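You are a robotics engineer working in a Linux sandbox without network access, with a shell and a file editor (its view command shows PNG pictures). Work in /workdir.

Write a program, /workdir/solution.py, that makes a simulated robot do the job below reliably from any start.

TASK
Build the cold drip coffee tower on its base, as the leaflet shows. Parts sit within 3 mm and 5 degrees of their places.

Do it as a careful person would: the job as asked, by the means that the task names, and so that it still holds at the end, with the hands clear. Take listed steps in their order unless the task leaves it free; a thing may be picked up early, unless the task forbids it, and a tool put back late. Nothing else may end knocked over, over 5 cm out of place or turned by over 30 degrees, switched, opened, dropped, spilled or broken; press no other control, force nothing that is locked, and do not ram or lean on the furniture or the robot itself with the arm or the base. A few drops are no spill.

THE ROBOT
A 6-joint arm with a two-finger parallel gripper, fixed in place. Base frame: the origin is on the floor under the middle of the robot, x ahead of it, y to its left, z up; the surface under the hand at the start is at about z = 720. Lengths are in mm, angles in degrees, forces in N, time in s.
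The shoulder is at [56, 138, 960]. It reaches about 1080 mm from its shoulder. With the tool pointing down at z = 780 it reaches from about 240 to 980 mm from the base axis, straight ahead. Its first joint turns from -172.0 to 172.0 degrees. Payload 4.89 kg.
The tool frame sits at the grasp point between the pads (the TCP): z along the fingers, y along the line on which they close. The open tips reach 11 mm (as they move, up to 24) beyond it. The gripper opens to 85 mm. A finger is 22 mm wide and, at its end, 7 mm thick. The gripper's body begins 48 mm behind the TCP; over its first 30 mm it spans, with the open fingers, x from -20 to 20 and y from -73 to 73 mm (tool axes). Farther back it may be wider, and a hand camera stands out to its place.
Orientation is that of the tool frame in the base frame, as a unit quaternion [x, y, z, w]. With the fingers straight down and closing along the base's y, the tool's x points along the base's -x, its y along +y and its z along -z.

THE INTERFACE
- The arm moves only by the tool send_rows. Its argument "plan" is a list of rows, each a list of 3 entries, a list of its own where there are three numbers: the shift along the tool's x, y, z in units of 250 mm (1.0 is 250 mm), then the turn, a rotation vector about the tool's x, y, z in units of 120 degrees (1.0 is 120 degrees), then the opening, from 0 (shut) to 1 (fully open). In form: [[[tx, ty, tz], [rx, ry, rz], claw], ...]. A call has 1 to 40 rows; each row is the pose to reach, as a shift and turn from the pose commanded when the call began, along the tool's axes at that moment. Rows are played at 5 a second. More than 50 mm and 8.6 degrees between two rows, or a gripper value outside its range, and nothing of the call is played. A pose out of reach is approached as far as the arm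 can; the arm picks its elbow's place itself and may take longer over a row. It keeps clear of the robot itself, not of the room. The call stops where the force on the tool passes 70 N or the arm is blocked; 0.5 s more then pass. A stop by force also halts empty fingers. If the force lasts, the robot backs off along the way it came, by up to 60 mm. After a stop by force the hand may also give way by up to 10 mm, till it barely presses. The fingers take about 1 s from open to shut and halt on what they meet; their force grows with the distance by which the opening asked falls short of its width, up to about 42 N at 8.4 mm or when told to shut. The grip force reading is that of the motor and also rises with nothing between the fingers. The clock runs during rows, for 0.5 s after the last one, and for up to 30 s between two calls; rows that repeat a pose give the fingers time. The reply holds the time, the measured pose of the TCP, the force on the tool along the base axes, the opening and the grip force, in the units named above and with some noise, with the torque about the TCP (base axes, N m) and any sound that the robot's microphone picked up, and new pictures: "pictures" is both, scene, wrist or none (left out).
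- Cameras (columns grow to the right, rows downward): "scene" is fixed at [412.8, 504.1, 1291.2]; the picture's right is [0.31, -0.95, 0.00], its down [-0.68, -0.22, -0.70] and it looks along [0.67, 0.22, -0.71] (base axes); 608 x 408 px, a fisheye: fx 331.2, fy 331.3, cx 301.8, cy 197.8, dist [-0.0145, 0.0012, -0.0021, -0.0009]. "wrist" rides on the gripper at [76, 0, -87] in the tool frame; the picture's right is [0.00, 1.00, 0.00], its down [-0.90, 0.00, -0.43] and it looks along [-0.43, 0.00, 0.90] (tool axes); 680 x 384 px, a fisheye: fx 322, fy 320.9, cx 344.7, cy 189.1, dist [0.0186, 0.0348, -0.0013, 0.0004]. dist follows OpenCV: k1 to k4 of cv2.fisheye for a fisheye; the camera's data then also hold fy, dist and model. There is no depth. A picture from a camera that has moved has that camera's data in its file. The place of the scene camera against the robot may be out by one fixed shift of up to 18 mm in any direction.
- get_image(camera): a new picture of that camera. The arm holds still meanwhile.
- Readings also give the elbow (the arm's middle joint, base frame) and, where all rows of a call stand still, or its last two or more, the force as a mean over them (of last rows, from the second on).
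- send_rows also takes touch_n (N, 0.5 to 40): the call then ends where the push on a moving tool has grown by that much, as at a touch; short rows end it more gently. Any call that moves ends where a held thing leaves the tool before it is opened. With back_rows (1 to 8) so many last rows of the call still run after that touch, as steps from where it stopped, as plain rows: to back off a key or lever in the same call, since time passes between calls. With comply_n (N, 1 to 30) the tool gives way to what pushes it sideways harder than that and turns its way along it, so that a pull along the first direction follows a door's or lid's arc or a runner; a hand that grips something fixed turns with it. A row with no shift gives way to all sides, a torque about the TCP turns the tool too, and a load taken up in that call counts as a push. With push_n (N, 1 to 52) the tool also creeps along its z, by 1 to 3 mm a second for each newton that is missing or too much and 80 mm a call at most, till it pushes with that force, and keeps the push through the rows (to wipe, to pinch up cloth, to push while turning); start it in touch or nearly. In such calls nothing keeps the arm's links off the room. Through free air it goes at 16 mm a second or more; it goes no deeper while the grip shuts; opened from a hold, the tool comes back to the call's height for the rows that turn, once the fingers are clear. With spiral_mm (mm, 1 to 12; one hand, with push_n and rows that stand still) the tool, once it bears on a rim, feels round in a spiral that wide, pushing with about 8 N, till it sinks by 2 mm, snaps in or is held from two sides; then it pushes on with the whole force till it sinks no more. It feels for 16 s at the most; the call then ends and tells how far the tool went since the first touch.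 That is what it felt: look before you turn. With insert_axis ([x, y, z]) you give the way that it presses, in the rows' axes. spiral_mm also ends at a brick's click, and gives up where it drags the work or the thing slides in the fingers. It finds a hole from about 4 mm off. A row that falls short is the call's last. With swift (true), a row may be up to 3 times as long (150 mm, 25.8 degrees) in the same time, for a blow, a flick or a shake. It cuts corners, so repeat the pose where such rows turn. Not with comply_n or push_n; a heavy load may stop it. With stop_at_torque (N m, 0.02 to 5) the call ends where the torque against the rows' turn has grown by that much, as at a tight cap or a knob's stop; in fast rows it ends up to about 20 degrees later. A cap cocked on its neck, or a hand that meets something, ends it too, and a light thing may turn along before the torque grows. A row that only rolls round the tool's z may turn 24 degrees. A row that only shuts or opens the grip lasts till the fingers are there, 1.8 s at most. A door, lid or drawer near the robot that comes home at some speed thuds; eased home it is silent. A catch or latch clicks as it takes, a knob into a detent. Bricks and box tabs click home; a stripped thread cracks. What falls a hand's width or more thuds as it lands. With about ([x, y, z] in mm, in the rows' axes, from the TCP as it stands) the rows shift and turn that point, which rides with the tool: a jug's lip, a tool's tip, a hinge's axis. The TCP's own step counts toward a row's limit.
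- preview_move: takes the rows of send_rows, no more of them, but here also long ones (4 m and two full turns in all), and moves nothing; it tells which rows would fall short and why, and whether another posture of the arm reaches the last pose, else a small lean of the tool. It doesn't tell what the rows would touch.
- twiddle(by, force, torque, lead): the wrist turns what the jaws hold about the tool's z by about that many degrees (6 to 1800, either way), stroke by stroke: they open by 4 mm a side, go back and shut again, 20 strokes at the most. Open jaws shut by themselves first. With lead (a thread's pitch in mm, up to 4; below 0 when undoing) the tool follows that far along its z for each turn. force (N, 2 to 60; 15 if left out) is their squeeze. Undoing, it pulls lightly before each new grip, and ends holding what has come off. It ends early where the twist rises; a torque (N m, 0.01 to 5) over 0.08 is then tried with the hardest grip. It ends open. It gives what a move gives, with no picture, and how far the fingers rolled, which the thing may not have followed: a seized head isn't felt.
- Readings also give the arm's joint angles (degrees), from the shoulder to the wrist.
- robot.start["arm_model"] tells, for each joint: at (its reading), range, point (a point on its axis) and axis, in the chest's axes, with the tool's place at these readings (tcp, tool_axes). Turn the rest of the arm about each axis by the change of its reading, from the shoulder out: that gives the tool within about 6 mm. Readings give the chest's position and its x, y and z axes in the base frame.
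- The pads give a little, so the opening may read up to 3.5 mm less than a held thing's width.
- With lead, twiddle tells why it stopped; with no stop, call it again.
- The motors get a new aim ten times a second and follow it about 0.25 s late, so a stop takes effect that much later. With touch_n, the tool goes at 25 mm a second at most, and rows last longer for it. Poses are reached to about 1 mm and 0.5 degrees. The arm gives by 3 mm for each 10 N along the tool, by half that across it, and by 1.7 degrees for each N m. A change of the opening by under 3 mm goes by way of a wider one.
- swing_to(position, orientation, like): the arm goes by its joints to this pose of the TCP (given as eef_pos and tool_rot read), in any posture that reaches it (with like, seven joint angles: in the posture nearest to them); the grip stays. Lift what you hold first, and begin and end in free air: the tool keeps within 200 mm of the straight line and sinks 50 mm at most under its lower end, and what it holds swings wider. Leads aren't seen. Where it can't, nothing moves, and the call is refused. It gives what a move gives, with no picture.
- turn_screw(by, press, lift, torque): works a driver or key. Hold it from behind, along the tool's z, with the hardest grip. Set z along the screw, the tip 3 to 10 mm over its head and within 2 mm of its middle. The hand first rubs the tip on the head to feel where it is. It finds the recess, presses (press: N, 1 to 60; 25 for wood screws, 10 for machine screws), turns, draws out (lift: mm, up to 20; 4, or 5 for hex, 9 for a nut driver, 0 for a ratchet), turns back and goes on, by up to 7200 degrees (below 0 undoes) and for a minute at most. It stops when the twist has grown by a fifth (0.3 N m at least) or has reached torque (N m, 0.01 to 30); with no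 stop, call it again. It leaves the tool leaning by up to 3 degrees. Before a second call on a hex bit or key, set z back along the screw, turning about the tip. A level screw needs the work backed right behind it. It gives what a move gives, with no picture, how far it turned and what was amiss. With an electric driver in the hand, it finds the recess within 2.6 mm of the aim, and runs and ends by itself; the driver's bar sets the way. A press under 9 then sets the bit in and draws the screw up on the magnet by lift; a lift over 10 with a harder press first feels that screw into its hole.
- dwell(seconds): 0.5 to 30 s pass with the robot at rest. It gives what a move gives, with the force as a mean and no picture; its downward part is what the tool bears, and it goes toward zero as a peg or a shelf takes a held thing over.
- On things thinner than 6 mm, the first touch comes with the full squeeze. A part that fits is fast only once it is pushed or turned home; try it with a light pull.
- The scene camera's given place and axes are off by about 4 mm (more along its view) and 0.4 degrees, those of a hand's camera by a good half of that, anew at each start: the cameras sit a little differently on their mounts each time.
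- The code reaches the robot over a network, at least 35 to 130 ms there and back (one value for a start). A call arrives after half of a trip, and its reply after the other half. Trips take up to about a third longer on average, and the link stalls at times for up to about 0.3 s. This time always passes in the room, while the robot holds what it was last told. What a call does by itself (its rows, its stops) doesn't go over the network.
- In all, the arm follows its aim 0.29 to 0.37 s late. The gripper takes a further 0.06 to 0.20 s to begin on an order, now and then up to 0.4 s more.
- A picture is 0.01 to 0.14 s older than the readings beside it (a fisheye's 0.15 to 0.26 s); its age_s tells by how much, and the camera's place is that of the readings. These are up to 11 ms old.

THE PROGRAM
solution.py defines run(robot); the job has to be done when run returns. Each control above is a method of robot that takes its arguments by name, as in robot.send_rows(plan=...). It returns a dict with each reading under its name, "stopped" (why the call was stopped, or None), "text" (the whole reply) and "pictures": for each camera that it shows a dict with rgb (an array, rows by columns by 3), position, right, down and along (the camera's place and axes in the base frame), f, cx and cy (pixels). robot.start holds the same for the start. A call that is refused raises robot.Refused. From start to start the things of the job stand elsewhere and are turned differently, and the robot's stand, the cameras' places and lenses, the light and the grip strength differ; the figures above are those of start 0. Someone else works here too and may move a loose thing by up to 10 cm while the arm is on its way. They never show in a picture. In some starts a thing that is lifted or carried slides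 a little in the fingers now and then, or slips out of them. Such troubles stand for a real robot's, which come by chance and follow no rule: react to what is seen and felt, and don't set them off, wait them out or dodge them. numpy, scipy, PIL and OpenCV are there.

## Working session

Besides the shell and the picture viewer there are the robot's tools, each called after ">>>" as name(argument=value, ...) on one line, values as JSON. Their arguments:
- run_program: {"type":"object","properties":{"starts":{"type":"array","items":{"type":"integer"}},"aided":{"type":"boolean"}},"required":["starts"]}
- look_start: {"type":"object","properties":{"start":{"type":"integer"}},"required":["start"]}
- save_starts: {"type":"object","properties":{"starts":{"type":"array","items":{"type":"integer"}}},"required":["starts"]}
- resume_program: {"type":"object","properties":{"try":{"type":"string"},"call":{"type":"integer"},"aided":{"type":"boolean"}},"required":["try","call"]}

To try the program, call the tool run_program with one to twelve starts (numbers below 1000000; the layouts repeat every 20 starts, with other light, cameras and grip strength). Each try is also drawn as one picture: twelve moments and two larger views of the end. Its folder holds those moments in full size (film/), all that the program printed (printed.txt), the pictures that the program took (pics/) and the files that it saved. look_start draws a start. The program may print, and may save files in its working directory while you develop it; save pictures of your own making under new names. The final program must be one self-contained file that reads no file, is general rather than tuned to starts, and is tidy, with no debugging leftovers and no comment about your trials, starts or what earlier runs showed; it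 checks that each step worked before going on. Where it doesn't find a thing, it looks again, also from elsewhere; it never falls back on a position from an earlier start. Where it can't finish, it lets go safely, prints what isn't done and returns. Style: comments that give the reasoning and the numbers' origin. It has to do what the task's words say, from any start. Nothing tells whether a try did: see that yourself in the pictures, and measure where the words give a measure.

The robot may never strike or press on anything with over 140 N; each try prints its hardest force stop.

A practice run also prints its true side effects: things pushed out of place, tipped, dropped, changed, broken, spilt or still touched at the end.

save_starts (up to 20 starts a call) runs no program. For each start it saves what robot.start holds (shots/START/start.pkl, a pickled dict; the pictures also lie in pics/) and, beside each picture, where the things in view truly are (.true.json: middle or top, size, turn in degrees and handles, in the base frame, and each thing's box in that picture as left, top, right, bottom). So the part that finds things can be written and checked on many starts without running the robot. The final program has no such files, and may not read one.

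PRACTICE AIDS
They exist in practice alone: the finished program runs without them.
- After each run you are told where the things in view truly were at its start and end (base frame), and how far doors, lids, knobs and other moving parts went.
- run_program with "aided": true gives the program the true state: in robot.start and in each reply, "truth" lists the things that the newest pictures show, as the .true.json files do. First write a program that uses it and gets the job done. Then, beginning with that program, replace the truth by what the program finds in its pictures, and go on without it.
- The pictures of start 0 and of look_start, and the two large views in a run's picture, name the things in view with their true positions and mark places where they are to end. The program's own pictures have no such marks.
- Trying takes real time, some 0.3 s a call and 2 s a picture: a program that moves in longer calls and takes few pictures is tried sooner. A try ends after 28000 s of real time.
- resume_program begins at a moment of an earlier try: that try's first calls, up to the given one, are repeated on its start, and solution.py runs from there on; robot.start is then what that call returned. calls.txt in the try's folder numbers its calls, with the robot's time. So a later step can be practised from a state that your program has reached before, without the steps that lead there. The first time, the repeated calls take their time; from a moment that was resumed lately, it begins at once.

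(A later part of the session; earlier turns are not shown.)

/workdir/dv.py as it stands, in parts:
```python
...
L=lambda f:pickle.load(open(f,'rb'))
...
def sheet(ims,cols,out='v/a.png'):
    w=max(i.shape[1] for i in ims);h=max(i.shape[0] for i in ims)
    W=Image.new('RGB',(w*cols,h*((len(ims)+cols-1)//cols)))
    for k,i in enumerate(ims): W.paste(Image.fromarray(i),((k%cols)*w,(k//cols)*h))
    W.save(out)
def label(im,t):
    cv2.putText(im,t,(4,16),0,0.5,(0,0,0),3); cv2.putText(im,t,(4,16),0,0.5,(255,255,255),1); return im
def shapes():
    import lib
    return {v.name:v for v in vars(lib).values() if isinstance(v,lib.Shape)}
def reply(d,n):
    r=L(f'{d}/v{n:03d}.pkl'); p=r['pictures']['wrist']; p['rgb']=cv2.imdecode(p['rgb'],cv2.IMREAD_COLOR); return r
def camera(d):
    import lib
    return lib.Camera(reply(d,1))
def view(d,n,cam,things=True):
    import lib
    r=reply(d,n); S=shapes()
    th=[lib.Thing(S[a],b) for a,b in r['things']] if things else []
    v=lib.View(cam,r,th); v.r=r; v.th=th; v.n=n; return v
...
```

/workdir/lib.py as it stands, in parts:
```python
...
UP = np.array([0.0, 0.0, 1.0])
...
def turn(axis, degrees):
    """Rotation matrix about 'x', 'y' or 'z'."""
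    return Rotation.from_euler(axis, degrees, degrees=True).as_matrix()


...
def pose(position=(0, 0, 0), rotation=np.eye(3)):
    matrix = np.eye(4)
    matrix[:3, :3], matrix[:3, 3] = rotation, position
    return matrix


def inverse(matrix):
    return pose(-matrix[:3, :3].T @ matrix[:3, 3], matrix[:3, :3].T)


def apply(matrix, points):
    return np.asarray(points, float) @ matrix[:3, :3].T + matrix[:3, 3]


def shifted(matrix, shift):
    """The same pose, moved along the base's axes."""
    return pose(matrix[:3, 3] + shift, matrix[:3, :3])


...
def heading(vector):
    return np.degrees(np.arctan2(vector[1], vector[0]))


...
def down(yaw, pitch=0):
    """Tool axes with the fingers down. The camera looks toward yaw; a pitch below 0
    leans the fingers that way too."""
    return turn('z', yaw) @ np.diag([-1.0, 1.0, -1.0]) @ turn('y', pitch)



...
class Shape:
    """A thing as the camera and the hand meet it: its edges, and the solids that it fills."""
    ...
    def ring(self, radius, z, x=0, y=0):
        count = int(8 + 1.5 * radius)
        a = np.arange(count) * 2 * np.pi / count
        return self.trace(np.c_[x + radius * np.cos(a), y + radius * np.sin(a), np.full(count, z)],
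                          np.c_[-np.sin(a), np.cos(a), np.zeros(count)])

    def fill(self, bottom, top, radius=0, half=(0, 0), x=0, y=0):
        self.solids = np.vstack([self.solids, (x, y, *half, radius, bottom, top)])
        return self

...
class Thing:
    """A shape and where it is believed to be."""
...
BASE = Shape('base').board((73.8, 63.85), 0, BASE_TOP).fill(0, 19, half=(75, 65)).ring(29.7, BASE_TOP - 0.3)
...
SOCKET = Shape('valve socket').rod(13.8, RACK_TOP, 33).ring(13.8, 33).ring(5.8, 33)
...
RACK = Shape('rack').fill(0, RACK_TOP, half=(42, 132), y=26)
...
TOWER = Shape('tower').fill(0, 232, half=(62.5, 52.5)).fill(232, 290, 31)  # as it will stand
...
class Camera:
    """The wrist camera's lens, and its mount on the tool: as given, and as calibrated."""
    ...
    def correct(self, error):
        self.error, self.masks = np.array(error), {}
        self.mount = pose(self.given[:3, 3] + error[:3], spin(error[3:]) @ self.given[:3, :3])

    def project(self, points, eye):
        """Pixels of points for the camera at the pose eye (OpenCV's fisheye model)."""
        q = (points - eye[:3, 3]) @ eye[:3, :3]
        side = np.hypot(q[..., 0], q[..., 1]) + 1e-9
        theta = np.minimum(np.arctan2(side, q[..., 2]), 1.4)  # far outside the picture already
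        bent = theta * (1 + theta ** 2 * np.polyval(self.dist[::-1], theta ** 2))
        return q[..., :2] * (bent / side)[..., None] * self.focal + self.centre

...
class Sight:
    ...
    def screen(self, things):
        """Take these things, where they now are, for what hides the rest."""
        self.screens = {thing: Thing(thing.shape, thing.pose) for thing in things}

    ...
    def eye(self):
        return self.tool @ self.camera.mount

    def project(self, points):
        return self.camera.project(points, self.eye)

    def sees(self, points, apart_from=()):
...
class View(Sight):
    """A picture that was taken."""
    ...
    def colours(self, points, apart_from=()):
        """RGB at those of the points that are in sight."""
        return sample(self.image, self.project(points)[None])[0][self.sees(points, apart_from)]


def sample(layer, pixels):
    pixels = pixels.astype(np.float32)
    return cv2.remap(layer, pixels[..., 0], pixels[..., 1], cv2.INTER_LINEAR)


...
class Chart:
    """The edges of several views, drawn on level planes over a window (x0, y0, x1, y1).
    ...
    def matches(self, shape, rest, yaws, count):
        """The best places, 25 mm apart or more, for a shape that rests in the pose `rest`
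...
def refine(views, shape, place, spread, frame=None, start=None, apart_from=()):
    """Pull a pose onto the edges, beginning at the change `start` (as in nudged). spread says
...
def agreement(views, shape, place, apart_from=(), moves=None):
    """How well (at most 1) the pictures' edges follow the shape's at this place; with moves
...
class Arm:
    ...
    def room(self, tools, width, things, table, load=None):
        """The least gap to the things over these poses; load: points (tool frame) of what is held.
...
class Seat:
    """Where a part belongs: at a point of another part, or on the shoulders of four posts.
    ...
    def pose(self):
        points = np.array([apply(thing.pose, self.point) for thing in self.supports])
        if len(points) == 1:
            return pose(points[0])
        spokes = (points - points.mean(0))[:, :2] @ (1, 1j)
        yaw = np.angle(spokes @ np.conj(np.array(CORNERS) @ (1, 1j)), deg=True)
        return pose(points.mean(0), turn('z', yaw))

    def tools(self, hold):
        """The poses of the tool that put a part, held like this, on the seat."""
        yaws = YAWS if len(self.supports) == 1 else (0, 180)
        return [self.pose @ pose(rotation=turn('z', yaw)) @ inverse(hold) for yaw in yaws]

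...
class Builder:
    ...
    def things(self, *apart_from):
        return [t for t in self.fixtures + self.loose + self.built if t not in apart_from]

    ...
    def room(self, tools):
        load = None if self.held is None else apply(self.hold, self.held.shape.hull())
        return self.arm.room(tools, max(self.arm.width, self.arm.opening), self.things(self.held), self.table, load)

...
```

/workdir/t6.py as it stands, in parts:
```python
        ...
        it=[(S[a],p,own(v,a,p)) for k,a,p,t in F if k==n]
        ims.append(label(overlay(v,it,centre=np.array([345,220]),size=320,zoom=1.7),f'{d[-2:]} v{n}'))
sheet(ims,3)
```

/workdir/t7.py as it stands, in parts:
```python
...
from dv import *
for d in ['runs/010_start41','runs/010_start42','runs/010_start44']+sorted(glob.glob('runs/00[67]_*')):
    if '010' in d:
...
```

View /workdir/v/a.png

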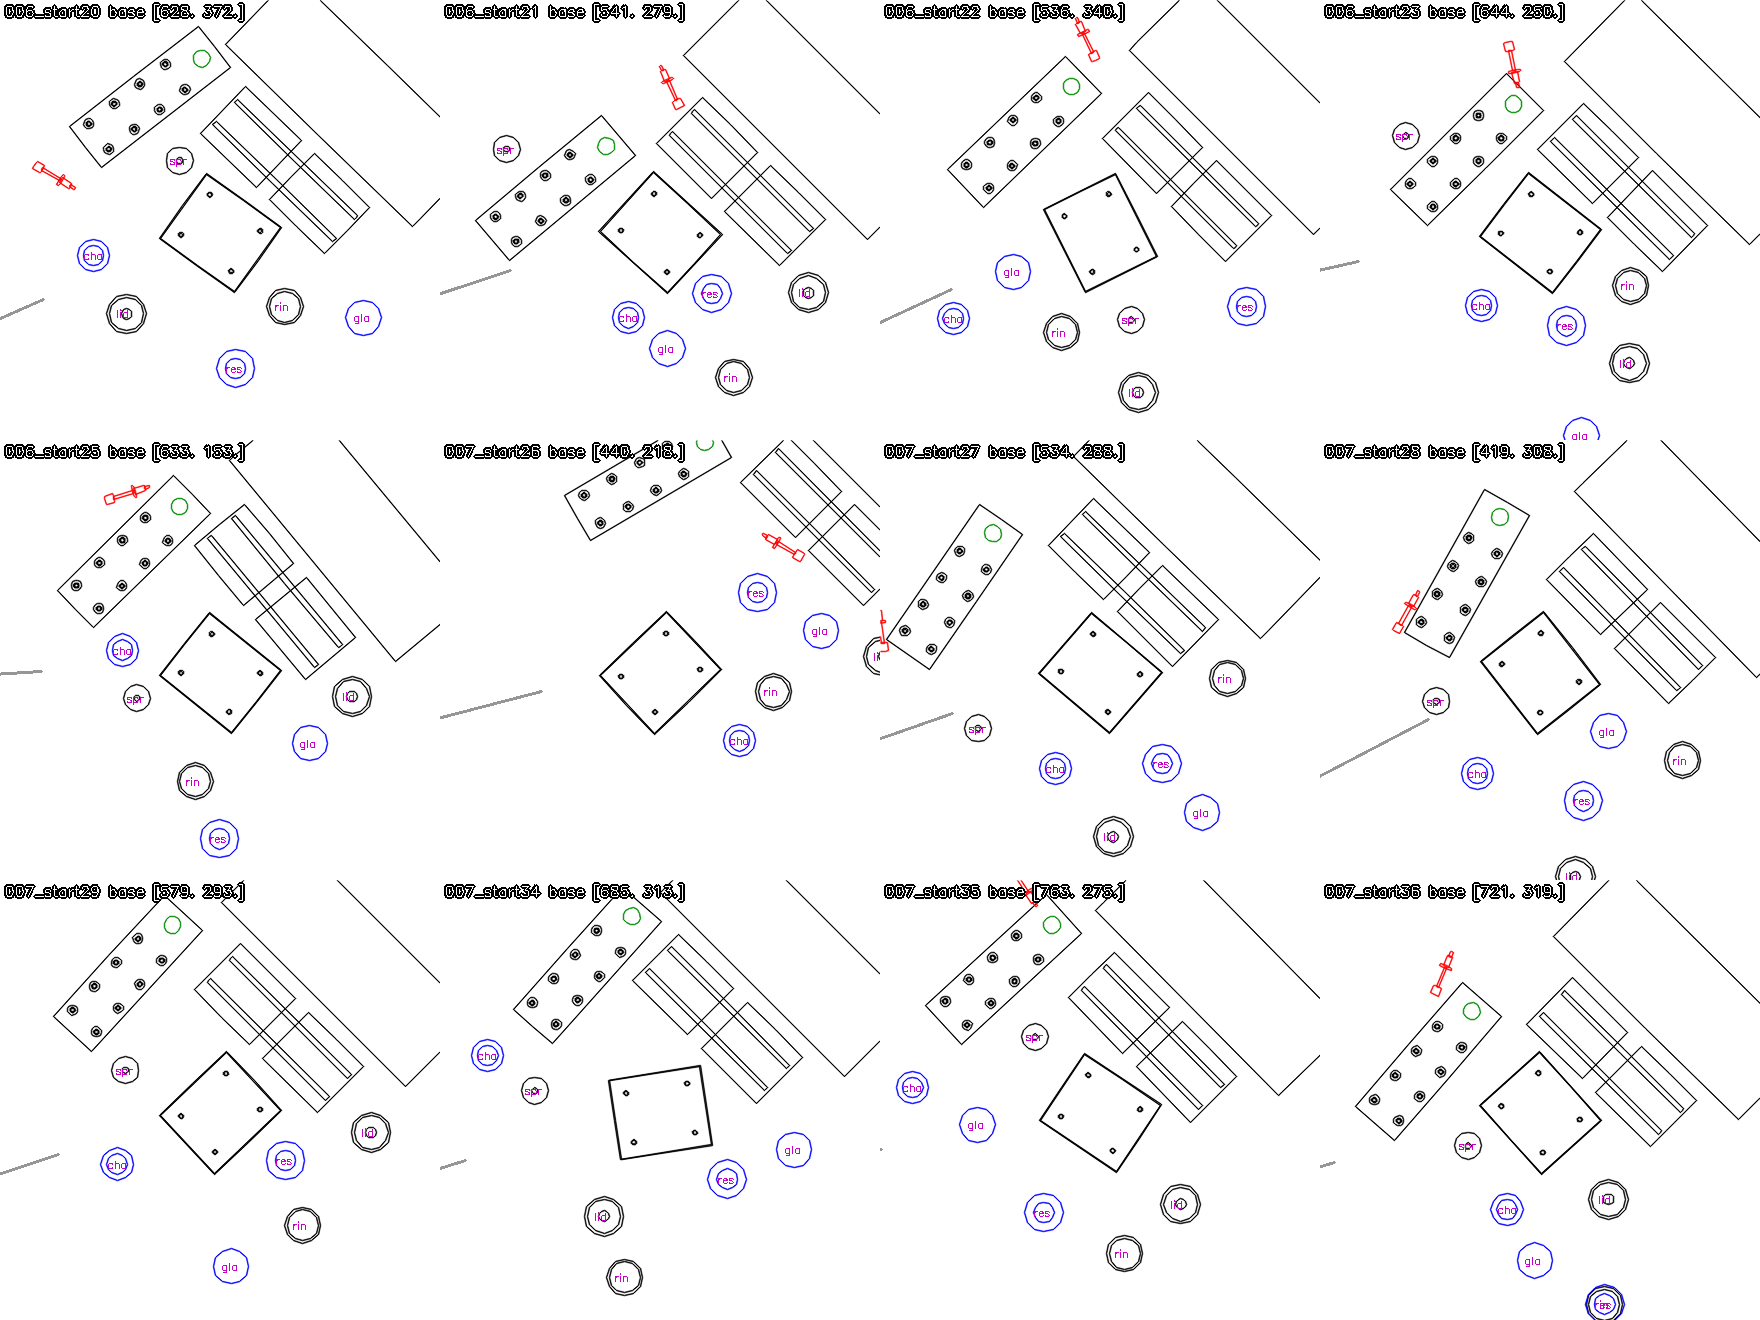

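```bash
cd /workdir && cat > t8.py <<'E'
from lib import *
from dv import *
S=shapes(); ims=[]
for d in sys.argv[1:]:
    s=L(d+'/state00.pkl'); st=L(f'shots/{int(d.split("start")[1])%20}/start.pkl'); cam=Camera(st)
    V=[View(cam,L(f'{d}/s{i}.pkl')) for i in range(6)]
    rack=s['fixtures'][1][1]; valve=[p for n,p in s['loose'] if n=='valve'][0]
    vm=apply(valve,(0,0,37))
    v=min(V,key=lambda v:np.linalg.norm(v.eye[:2,3]-vm[:2])+1000*(not v.sees(vm[None])[0]))
    xs=np.arange(-190,130,1.0); ys=np.arange(290,-230,-1.0)
    G=np.stack(np.meshgrid(xs,ys,8.),-1)[:,:,0]
    im=np.clip(sample(v.image,v.project(apply(rack,G))),0,255).astype(np.uint8)
    P=lambda p:np.round(np.c_[p[:,0]+190,290-p[:,1]]).astype(np.int32)
    cv2.polylines(im,[P(np.array([(42,158),(-42,158),(-42,-106),(42,-106)]))],True,(0,255,0),1)
    q=P(apply(inverse(rack),apply(valve,[(0,0,-10),(0,0,85)])))
    for u in q: cv2.circle(im,tuple(u),3,(255,0,0),1)
    ims.append(label(im,d[5:]))
sheet(ims,5)
E
python3 t8.py runs/006_start2[1-3] runs/006_start25 runs/007_start2[7-9] runs/007_start3[245]
```

```text
Traceback (most recent call last):
  File "/workdir/t8.py", line 7, in <module>
    rack=s['fixtures'][1][1]; valve=[p for n,p in s['loose'] if n=='valve'][0]
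                                    ~~~~~~~~~~~~~~~~~~~~~~~~~~~~~~~~~~~~~~~^^^
IndexError: list index out of range
```

View /workdir/v/a.png

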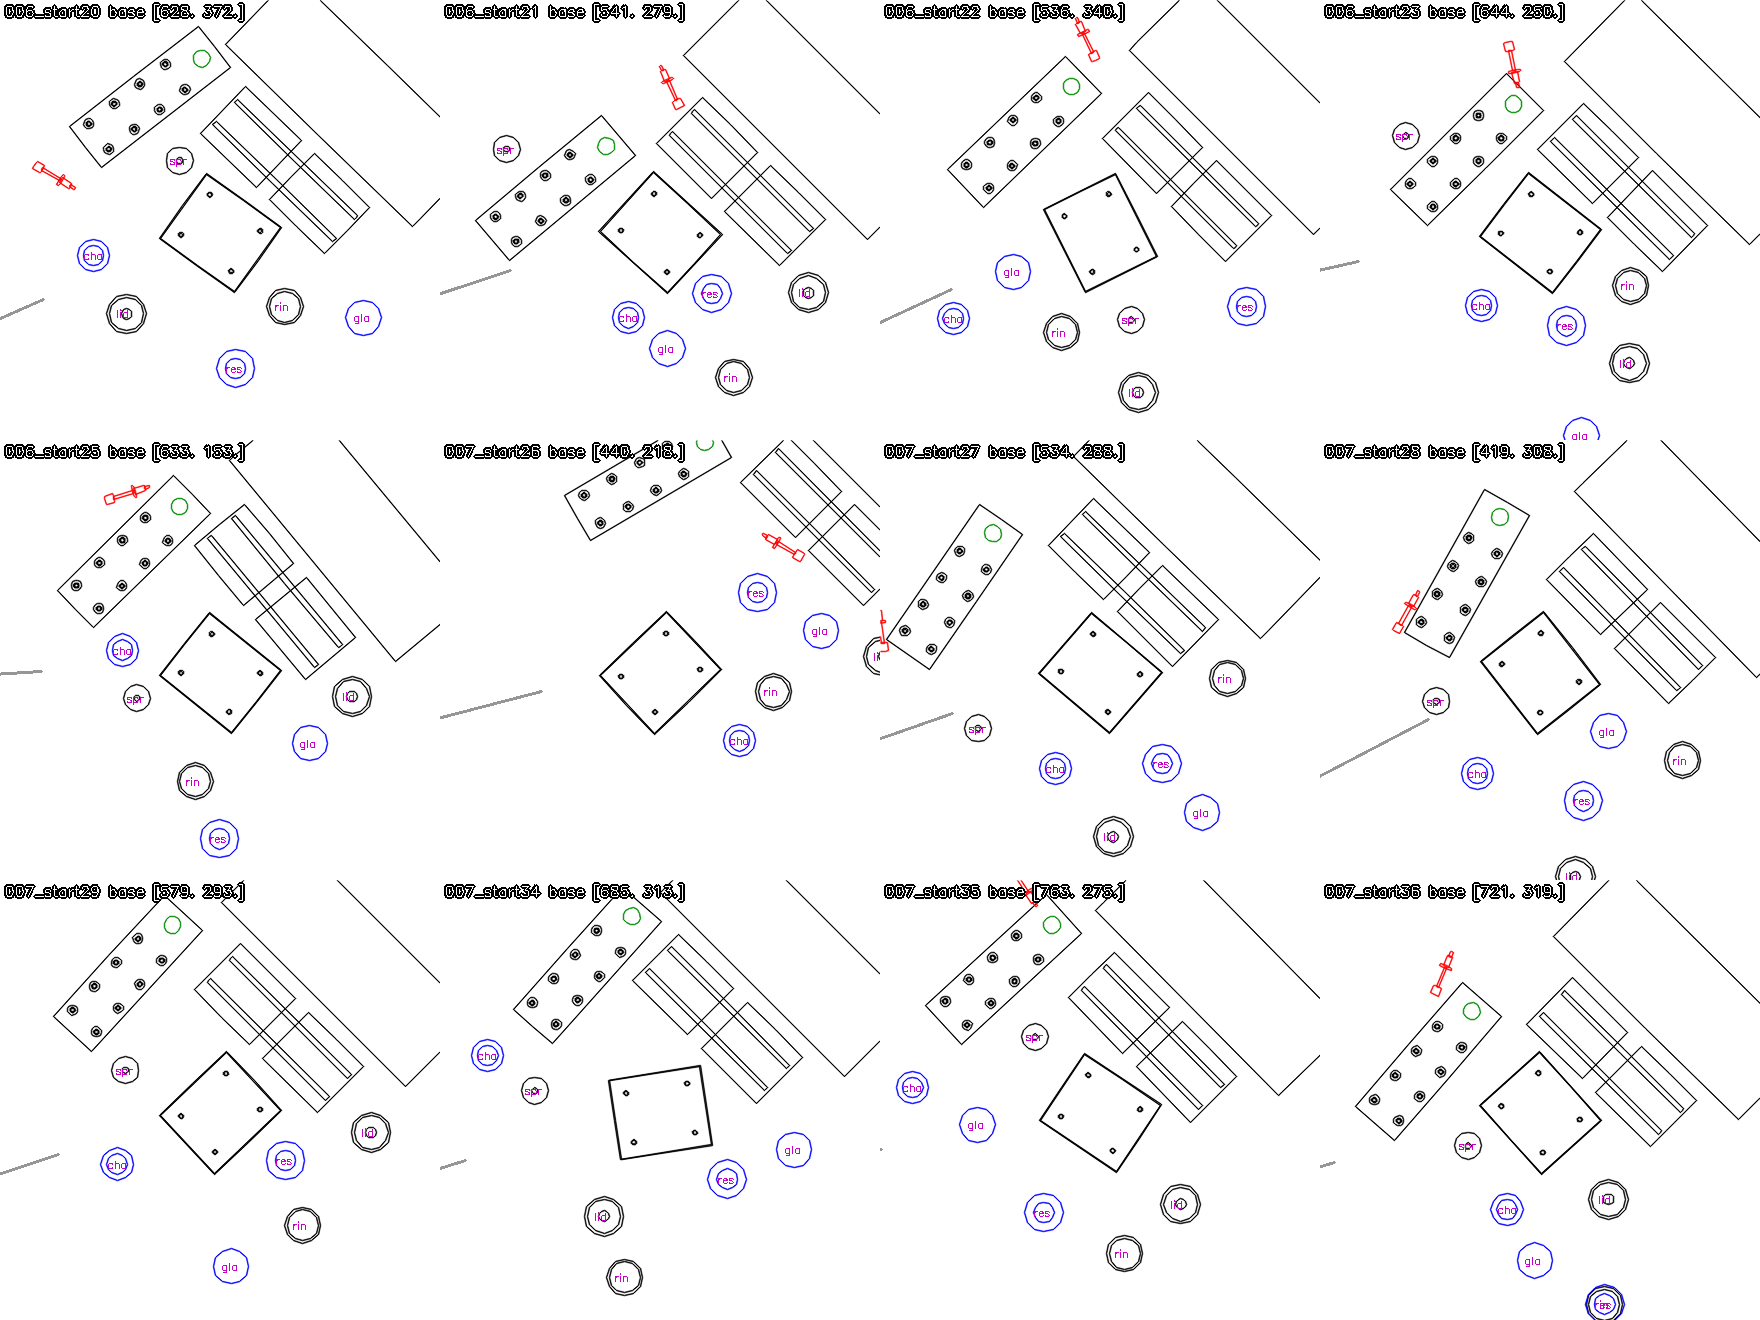

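```bash
cd /workdir && ls runs/007_start29 && sed -i "s/valve=\[p for n,p in s\['loose'\] if n=='valve'\]\[0\]/valve=([p for n,p in s['loose'] if n=='valve']+[rack])[0]/" t8.py && python3 t8.py runs/006_start2[1-3] runs/006_start25 runs/007_start2[7-9] runs/007_start3[245] && python3 -c "
from PIL import Image
print(Image.open('/workdir/v/a.png').size)"
```

```text
c0.pkl
c1.pkl
c2.pkl
c3.pkl
calls.txt
det.pkl
film
film.png
motion.txt
pics
printed.txt
s0.pkl
s1.pkl
s2.pkl
s3.pkl
s4.pkl
s5.pkl
solution.py
state00.pkl
truth.pkl
(1600, 1040)
```

View /workdir/v/a.png

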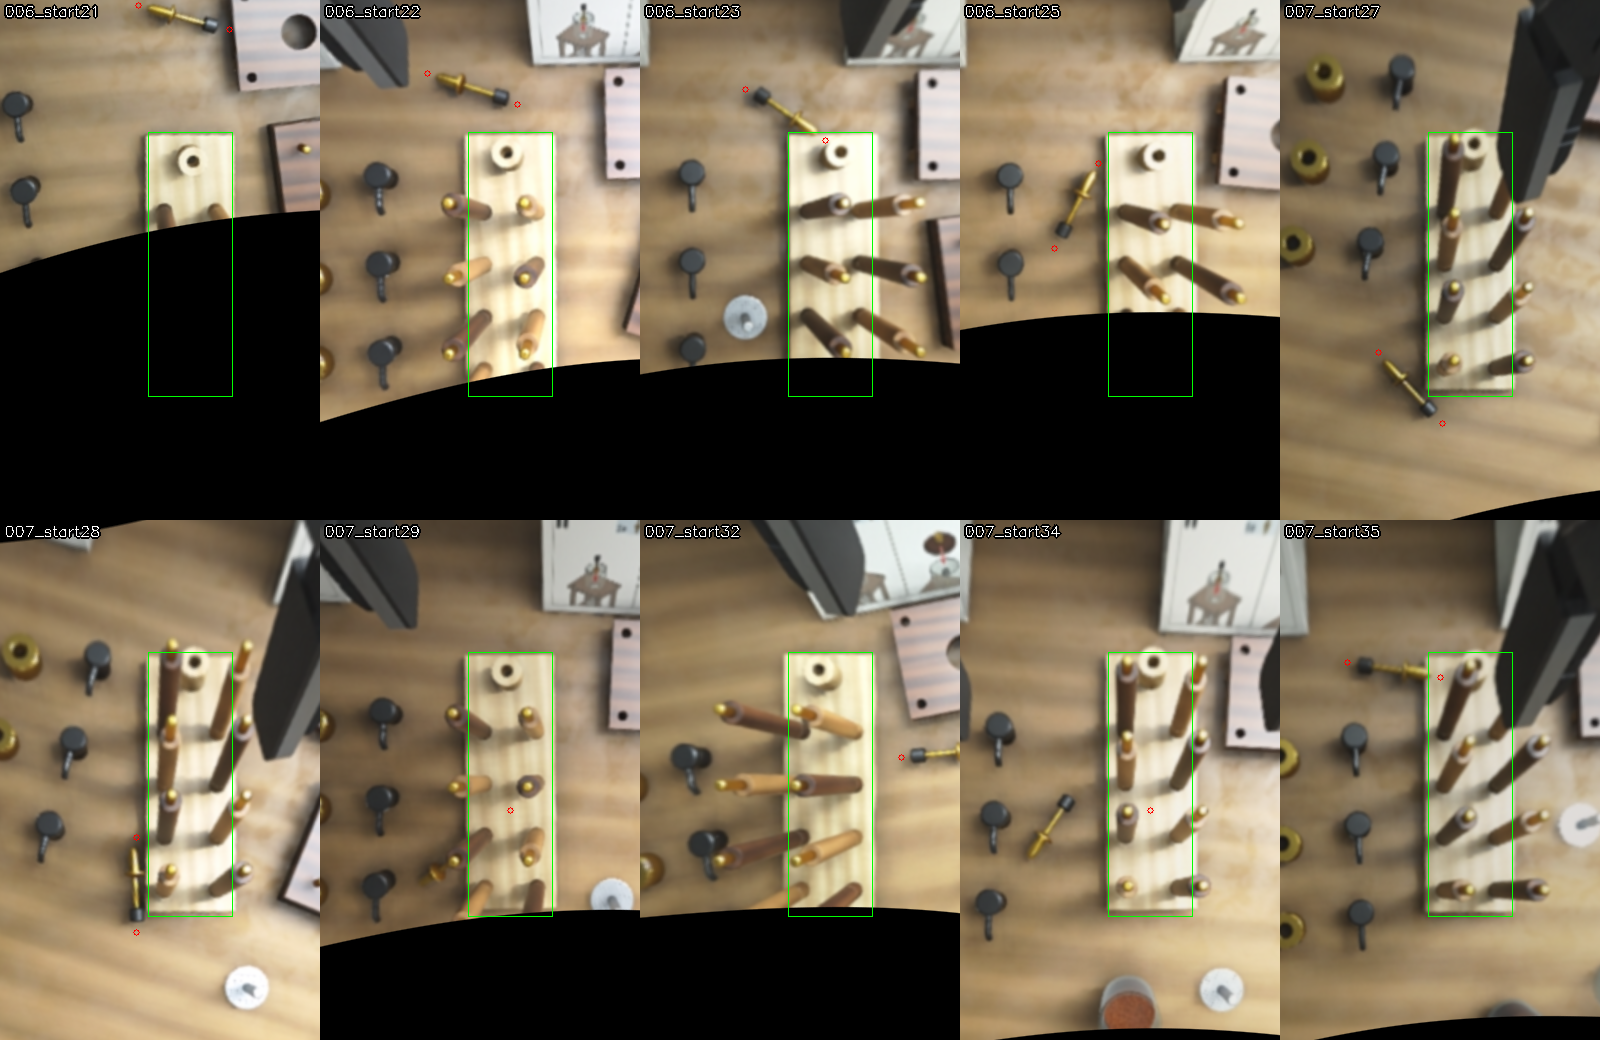

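```bash
cd /workdir && cat > t9.py <<'E'
from lib import *
from dv import *
ims=[]
for d,ns in (('runs/010_start42',(3,4,26,41)),('runs/010_start44',(3,4,26,61)),('runs/010_start41',(3,4,26,31))):
    for n in ns:
        ims.append(label(reply(d,n)['pictures']['wrist']['rgb'].copy(),f'{d[-2:]} v{n}'))
sheet(ims,3)
E
python3 t9.py
```

```text
(no output)
```

View /workdir/v/a.png

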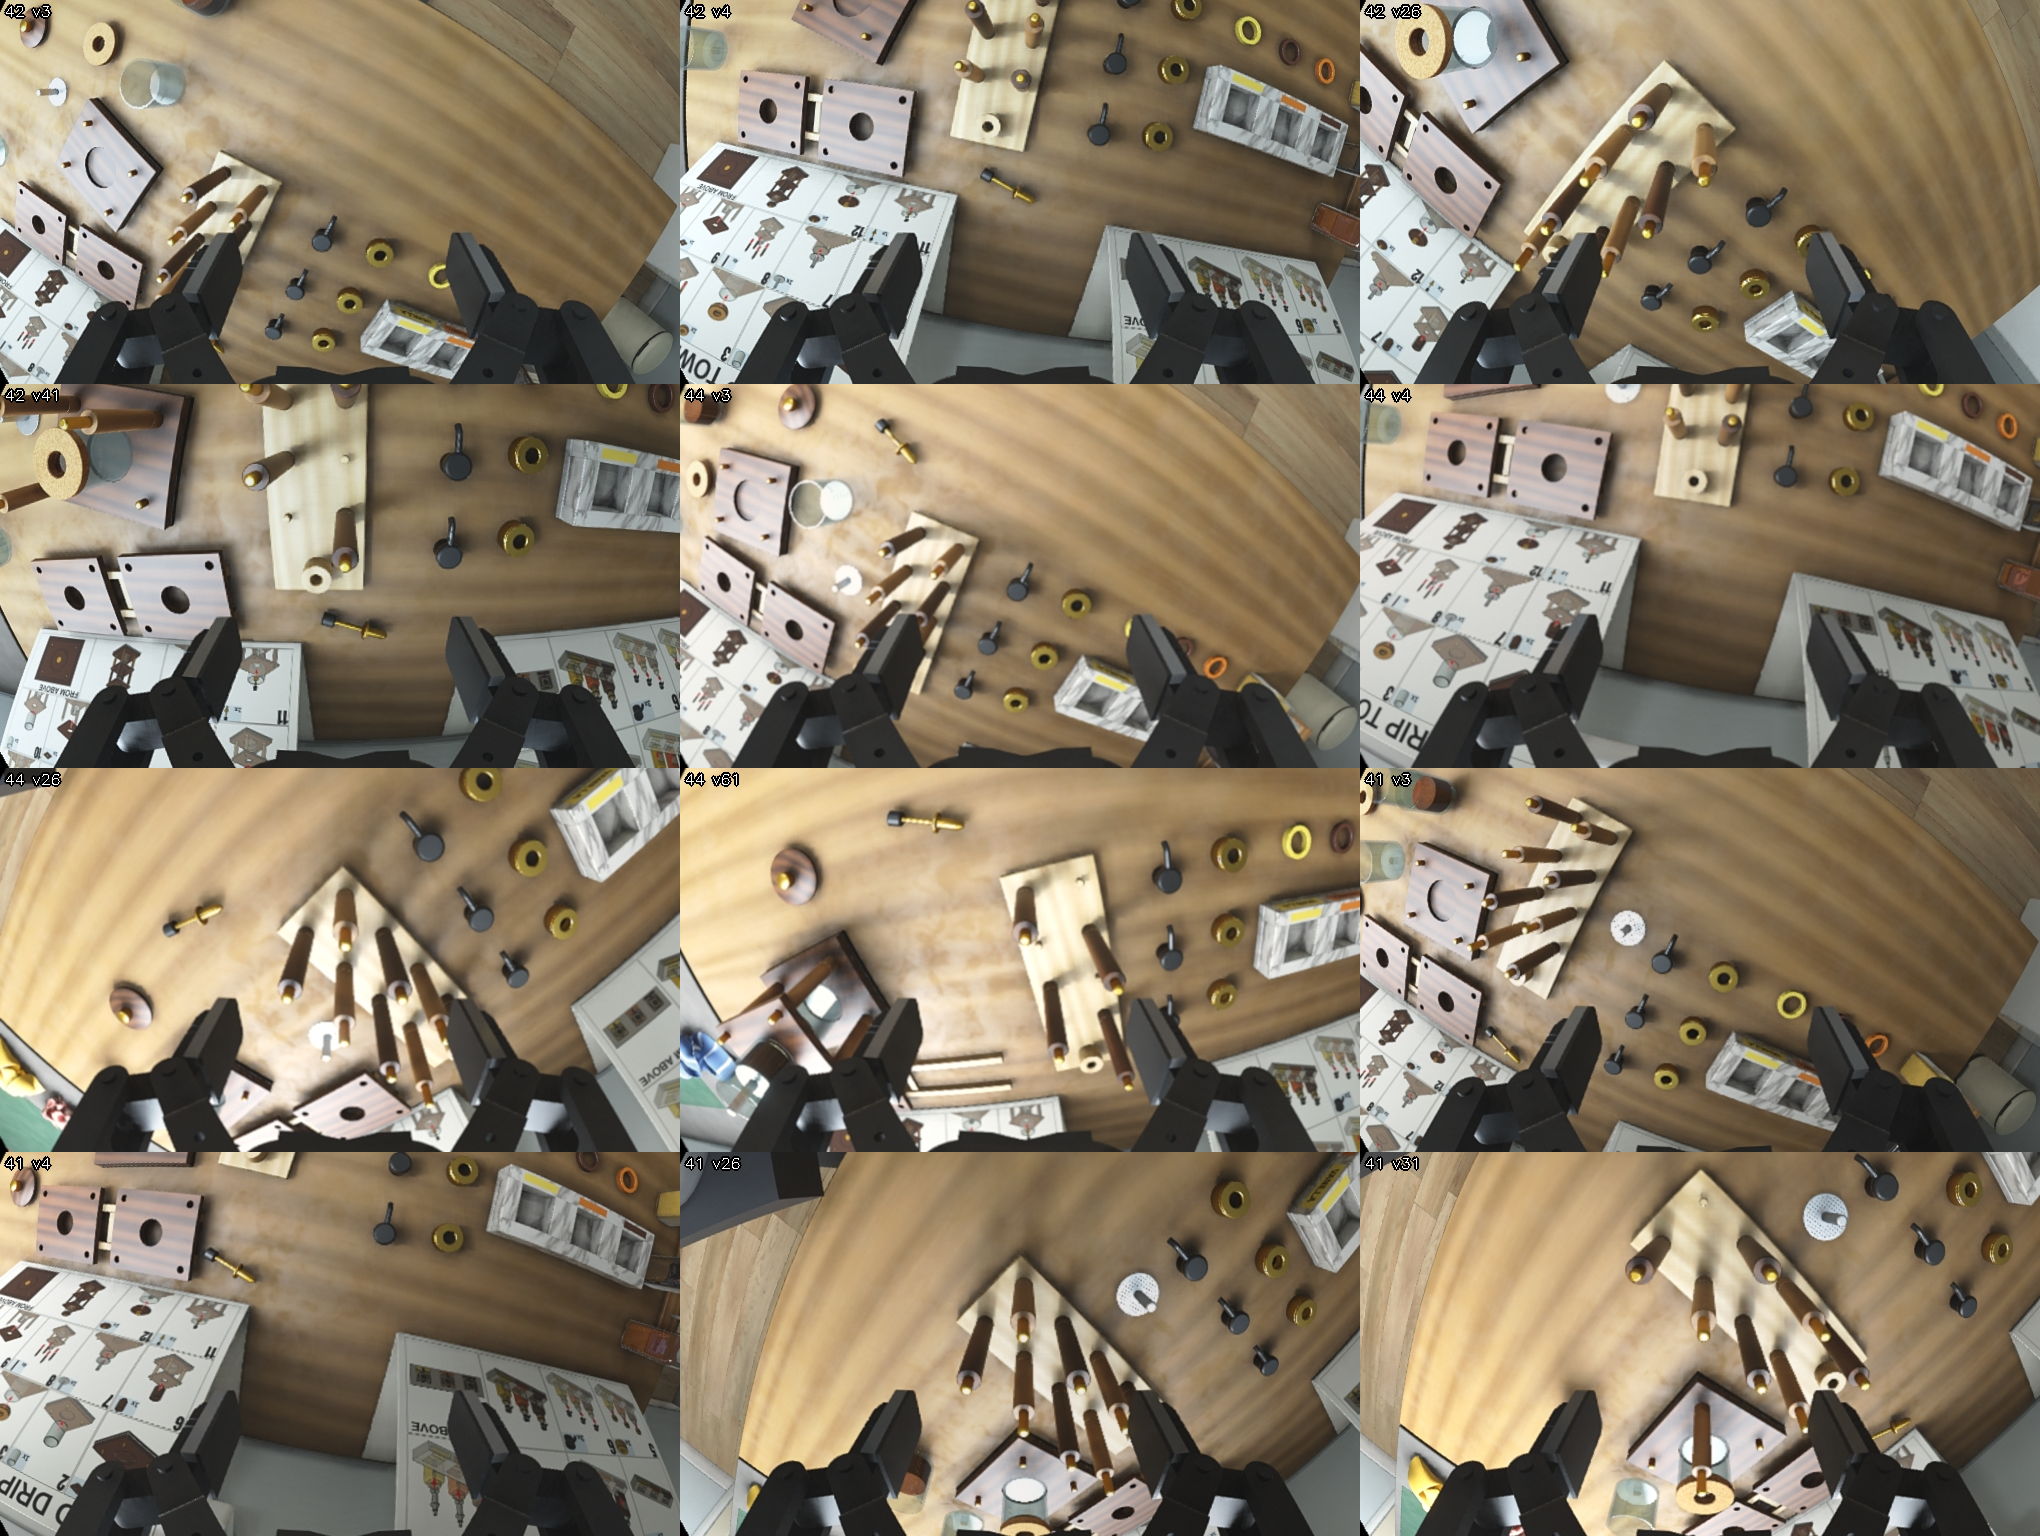

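```bash
cd /workdir && cat > t10.py <<'E'
from lib import *
from dv import *
ims=[]
for d in sorted(glob.glob('runs/00[67]_*')):
    s=L(d+'/state00.pkl'); st=L(f'shots/{int(d.split("start")[1])%20}/start.pkl'); cam=Camera(st)
    V=[View(cam,L(f'{d}/s{i}.pkl')) for i in range(6)]
    row=s['fixtures'][2][1]; rack=s['fixtures'][1][1]
    xs=np.arange(-700,500,2.5); ys=np.arange(200,-620,-2.5)
    G=apply(row,np.stack(np.meshgrid(xs,ys,0.),-1)[:,:,0])
    best=np.zeros(G.shape[:2]); im=np.zeros(G.shape)
    for v in V:
        px=v.project(G); w=sample(v.free,px)/np.linalg.norm(G-v.eye[:3,3],axis=-1); m=w>best
        im[m]=sample(v.image,px)[m]; best[m]=w[m]
    im=np.clip(im,0,255).astype(np.uint8).copy()
    for x in range(-700,500,100): cv2.line(im,(int((x+700)/2.5),0),(int((x+700)/2.5),6 if x else 20),(255,0,0),1)
    cv2.line(im,(0,int((200-78)/2.5)),(480,int((200-78)/2.5)),(255,0,0),1)
    ims.append(label(im,d[5:]+' %.0f'%heading(row[:3,0])))
    c=apply(rack,(-130,30,0)); ch=Chart(V,(c[0]-120,c[1]-120,c[0]+120,c[1]+120),1,40); out=[]
    for z in range(21,60,3):
        sh=Shape('p').ring(12.5,z).fill(0,z,12.5); P=ch.matches(sh,pose(720*UP),(0,),6)
        P=[p for p in P if np.median(np.vstack([v.colours(apply(p,[(0,0,z)])) for v in V]))<70][:3]
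        out.append(np.sum([agreement(V,sh,refine(V,sh,p,(2,2,0,0,0,0))) for p in P]))
        if out[-1]==max(out): bp=P
    print(d[5:],21+3*np.argmax(out),round(max(out)/3,2),[apply(inverse(row),p[:3,3])[:2].round().tolist() for p in bp])
sheet(ims[:12],4)
E
python3 t10.py 2>&1 | grep -v Warn
```

```text
006_start20 21 0.41 [[-373.0, -185.0], [-441.0, -35.0], [-442.0, -118.0]]
006_start21 21 0.55 [[-359.0, -128.0], [-434.0, -226.0], [-436.0, -144.0]]
006_start22 24 0.52 [[-359.0, -214.0], [-360.0, -44.0], [-361.0, -130.0]]
006_start23 27 0.56 [[-356.0, -46.0], [-430.0, -147.0], [-359.0, -217.0]]
006_start24 24 0.59 [[-340.0, -219.0], [-344.0, -50.0], [-342.0, -133.0]]
006_start25 21 0.57 [[-342.0, -60.0], [-334.0, -143.0], [-417.0, -83.0]]
007_start26 33 0.45 [[-355.0, -47.0], [-427.0, -233.0], [-426.0, -150.0]]
007_start27 27 0.48 [[-296.0, -205.0], [-367.0, -218.0], [-370.0, -135.0]]
007_start28 21 0.55 [[-359.0, -133.0], [-358.0, -216.0], [-359.0, -47.0]]
007_start29 21 0.53 [[-360.0, -212.0], [-359.0, -128.0], [-434.0, -55.0]]
007_start32 21 0.57 [[-440.0, -57.0], [-442.0, -143.0], [-363.0, -43.0]]
007_start34 24 0.53 [[-358.0, -215.0], [-359.0, -130.0], [-432.0, -142.0]]
007_start35 24 0.59 [[-358.0, -217.0], [-358.0, -132.0], [-360.0, -46.0]]
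007_start36 21 0.57 [[-346.0, -208.0], [-422.0, -220.0], [-420.0, -142.0]]
```

View /workdir/v/a.png

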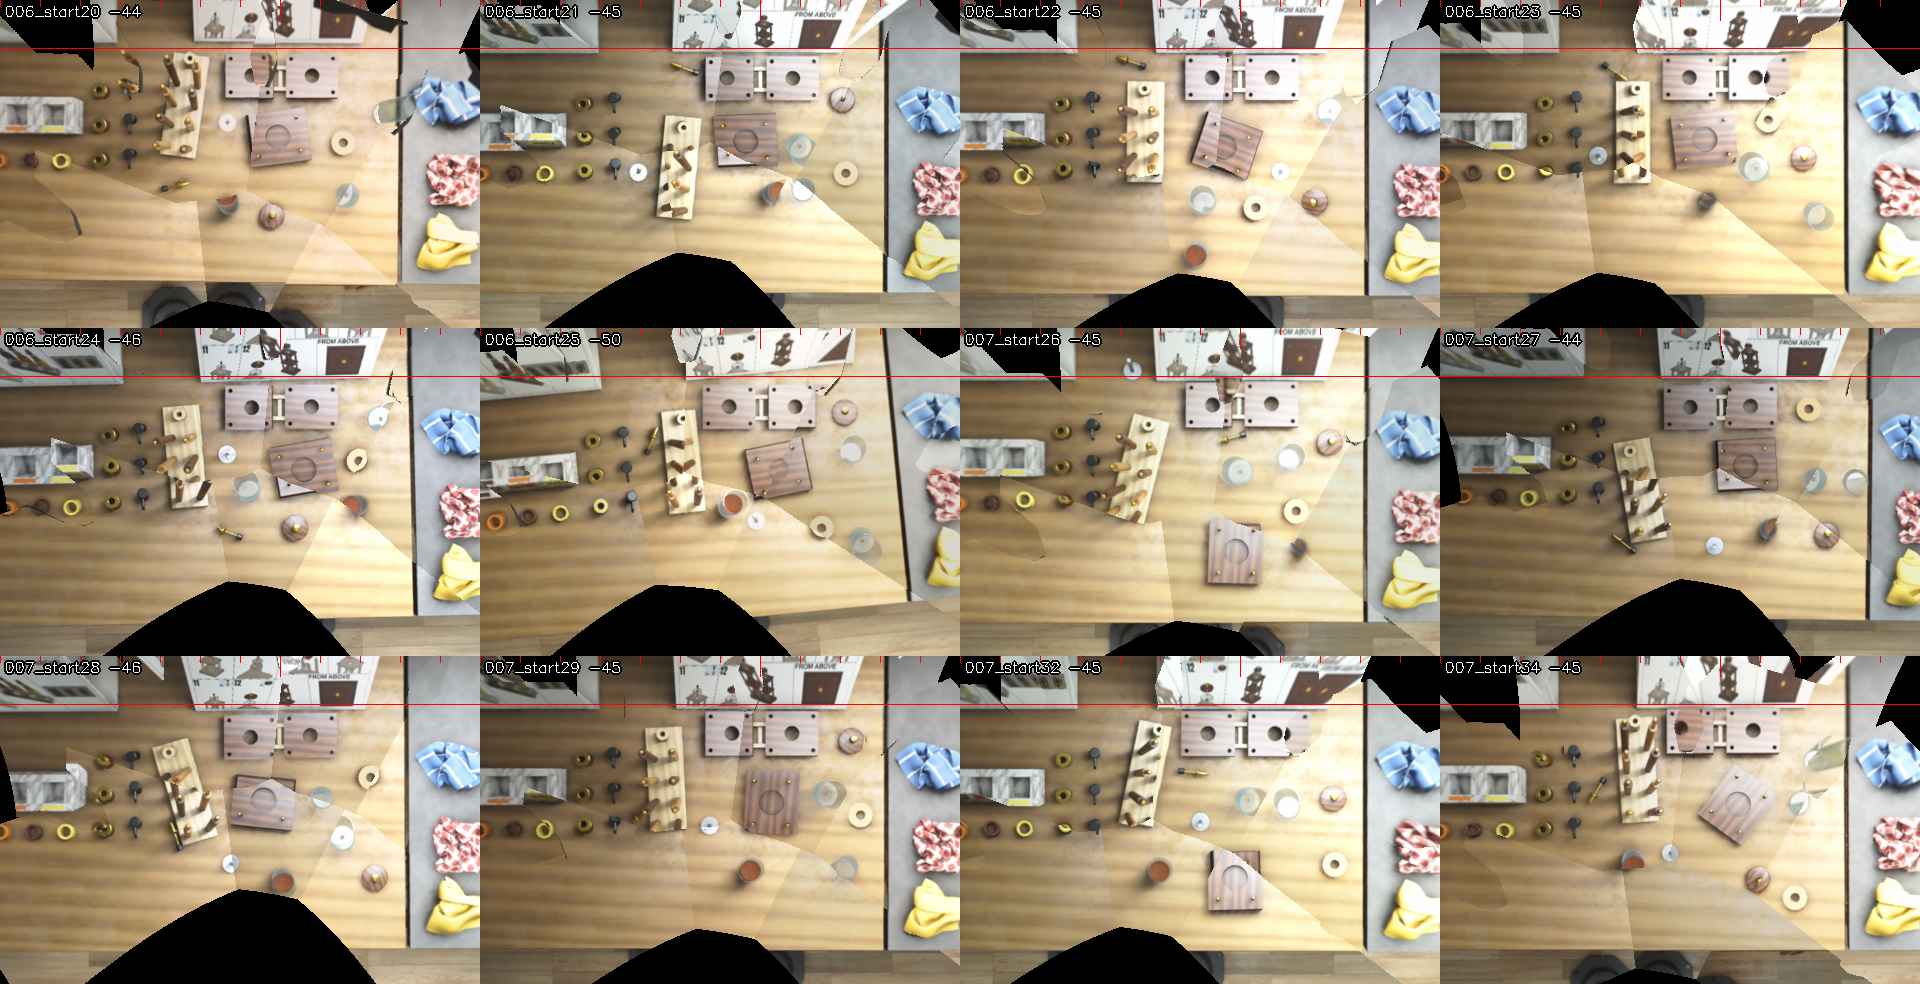

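```bash
cd /workdir && cat > t11.py <<'E'
from lib import *
from dv import *
S=shapes()
class R: start=L('shots/0/start.pkl')
for d in sorted(glob.glob('runs/00[67]_*')):
    s=L(d+'/state00.pkl'); b=Builder(R())
    b.fixtures=[Thing(S[a],p) for a,p in s['fixtures']]; b.socket=b.fixtures[0]
    row=b.fixtures[2].pose; b.fixtures[3]=Thing(Shape('l').fill(0,330,half=(530,10),y=10,x=-300),row@pose((0,65,0),turn('x',-25)))
    b.built=[Thing(BASE,s['built'][0][1]),Thing(TOWER,s['built'][0][1])]
    seat=Seat([b.socket],(0,0,8),20); out=[]
    for pitch in (30,40,50):
      for way in (1,-1):
        tool=pose((0,0,67),down(0,way*pitch))@pose((0,0,-18))
        g=[b.arm.room([shifted(t,h*UP) for h in (0,20,50,105)],22,b.things(b.socket),720) for t in seat.tools(inverse(tool))]
        out.append(''.join('#' if x>20 else '+' if x>8 else '-' if x>-1e9 else '.' for x in g))
    print(d[-2:],' '.join(out))
E
python3 t11.py
```

```text
20 .........#####..-------. ##+--------..........### .........#####..-------. ###--------..........### .........#####..------.. ###-------...........###
21 -++###########..#------- #####--------...######## -+############..#------- #####--------...######## -+############..+------- ####+--------....#######
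22 #############+..-------# #+++-------##+...+###### ##....########..#+-----# #####+-----#+-....+##### +......#######..#-----+# #####-----+#-......#####
23 ##############.##+------ #####+------#...-+###### ##..-#########.##------+ #####------++...--+##### ......+######..##------- #####-------......-#####
24 ###############.##----+# ######----+#+-...-###### #+---+#########.#+-----# #####+-----#--...--##### --....-#######..##+----# ######+----+--....-+####
25 ##############.###++---# ######++---##...-+###### #+--+########..###+----# ######+----#+...--###### ------#######..###-----+ ######-----+-...--+#####
26 ##############..---+#### ###----+######...####### #......#######..----#### ###-----#####......##### .......#######..----+### ###-----+###.......#####
27 +##############.######-- ##########--+#...####### -##############.#####+-- #########+---#...####### -##############..##----- #######------#...#######
28 ##############-..------# ##---------##+-..+###### ##+++#########+..------# ##+--------##-...-###### +-----+########..+-----# #####+-----#--....+#####
29 ##############..+-----+# ####+-----+#--...--##### #......#######..+------# ####+------+-......+#### .......#######..#------+ #####-------.......-####
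32 ##+++#########.#++###### ####++######-...---##### ......+#######.+---+#### ###+---+###-......--#### .......+#####...----###. ###-----###........-####
34 .........#####..------.. ###+------...........### .........#####..+-----.. ####+-----...........### .........#####..#-----.. #####-----...........###
35 ........######..#+----.. #####+----..........#### .........#####..#+----.. #####+----...........### .........#####..##----.. ######----...........###
36 ++############.###+----- ######------+...######## -....#########.###------ ######-------....####### ......########..##------ ######------......######
```

```bash
cd /workdir && cat > t12.py <<'E'
from lib import *
from dv import *
from scipy.optimize import minimize
ims=[]
for d in ('runs/010_start42','runs/010_start44','runs/010_start41'):
    cam=camera(d); cam.correct(reply(d,14)['error']); N=len(glob.glob(d+'/v*.pkl'))
    V=[view(d,n,cam) for n in range(14,N+1)]; th=V[0].th
    rack=[t.pose for t in th if t.shape is RACK][0]; sock=[t.pose for t in th if t.shape is SOCKET][0]
    V=[v for v in V if np.linalg.norm(v.eye[:3,3]-apply(rack,(0,40,0)))<340]
    for v in V: v.screen([t for t in v.th if t.shape not in (RACK,SOCKET)])
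    def board(p): return Shape('b').board(p[:2],0,p[2])
    best=max((agreement(V,board((hx,hy,z)),refine(V,board((hx,hy,z)),rack@pose((0,28,0)),(2,3,0,0,0,1))),hx,hy,z) for hx in (42,43,44,45) for hy in (127,128,129,130) for z in (8,10,12))
    p=refine(V,board(best[1:]),rack@pose((0,28,0)),(2,3,0,0,0,1)); print(d,len(V),best,(inverse(rack)@p)[:2,3])
    def so(z,r,r2): return Shape('s').ring(r,z).ring(r2,z).fill(0,z,r)
    b=max((agreement(V,so(z,r,r2),refine(V,so(z,r,r2),sock,(2,2,0,0,0,0))),z,r,r2) for z in (30,31,32,33,34,35) for r in (13.4,14) for r2 in (5.4,5.8))
    q=refine(V,so(*b[1:]),sock,(2,2,0,0,0,0)); print('  socket',b,(inverse(p)@q)[:2,3])
    c=apply(rack,(-150,60,0)); ch=Chart(V,(c[0]-90,c[1]-90,c[0]+90,c[1]+90),1,50)
    def pu(z,r): return Shape('p').ring(r,z).fill(0,z,r)
    res=[]
    for z in range(22,40,2):
      for r in (11,12,13):
        P=[p for p in ch.matches(pu(z,r),pose(720*UP),(0,),5) if np.median(np.vstack([v.colours(apply(p,[(0,0,z)])) for v in V]),0)@(1,0,-1)<8][:1]
        if P: pp=refine(V,pu(z,r),P[0],(2,2,0,0,0,0)); res.append((agreement(V,pu(z,r),pp),z,r,pp))
    b=max(res,key=lambda e:e[0]); print('  pump',b[:3])
    for v in sorted(V,key=lambda v:np.linalg.norm(v.eye[:3,3]-b[3][:3,3])+1e3*(not v.sees(apply(b[3],[(0,0,b[1])]))[0]))[:3]:
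        G=np.stack(np.meshgrid(np.arange(-50,50,.33),np.arange(50,-50,-.33),float(b[1])),-1)[:,:,0]
        ims.append(np.clip(2.2*sample(v.image,v.project(apply(b[3],G))),0,255).astype(np.uint8))
sheet(ims,5)
E
python3 t12.py 2>&1 | grep -v -i warn
```

```text
runs/010_start42 25 (np.float64(0.8452727325506428), 45, 127, 10) [ 0.57 27.51]
  socket (np.float64(0.8905155558378977), 33, 13.4, 5.8) [  0.01 104.65]
  pump (np.float64(0.7491162350260501), 24, 13)
runs/010_start44 23 (np.float64(0.8750331069537839), 45, 127, 10) [ 0.4  27.23]
  socket (np.float64(0.8908301126133483), 34, 13.4, 5.8) [  0.07 104.46]
  pump (np.float64(0.7678631824513475), 24, 12)
runs/010_start41 26 (np.float64(0.9025866174242111), 45, 127, 12) [ 1.03 27.89]
  socket (np.float64(0.8312595830067914), 35, 13.4, 5.8) [  0.02 104.43]
  pump (np.float64(0.7531092631410911), 24, 13)
```

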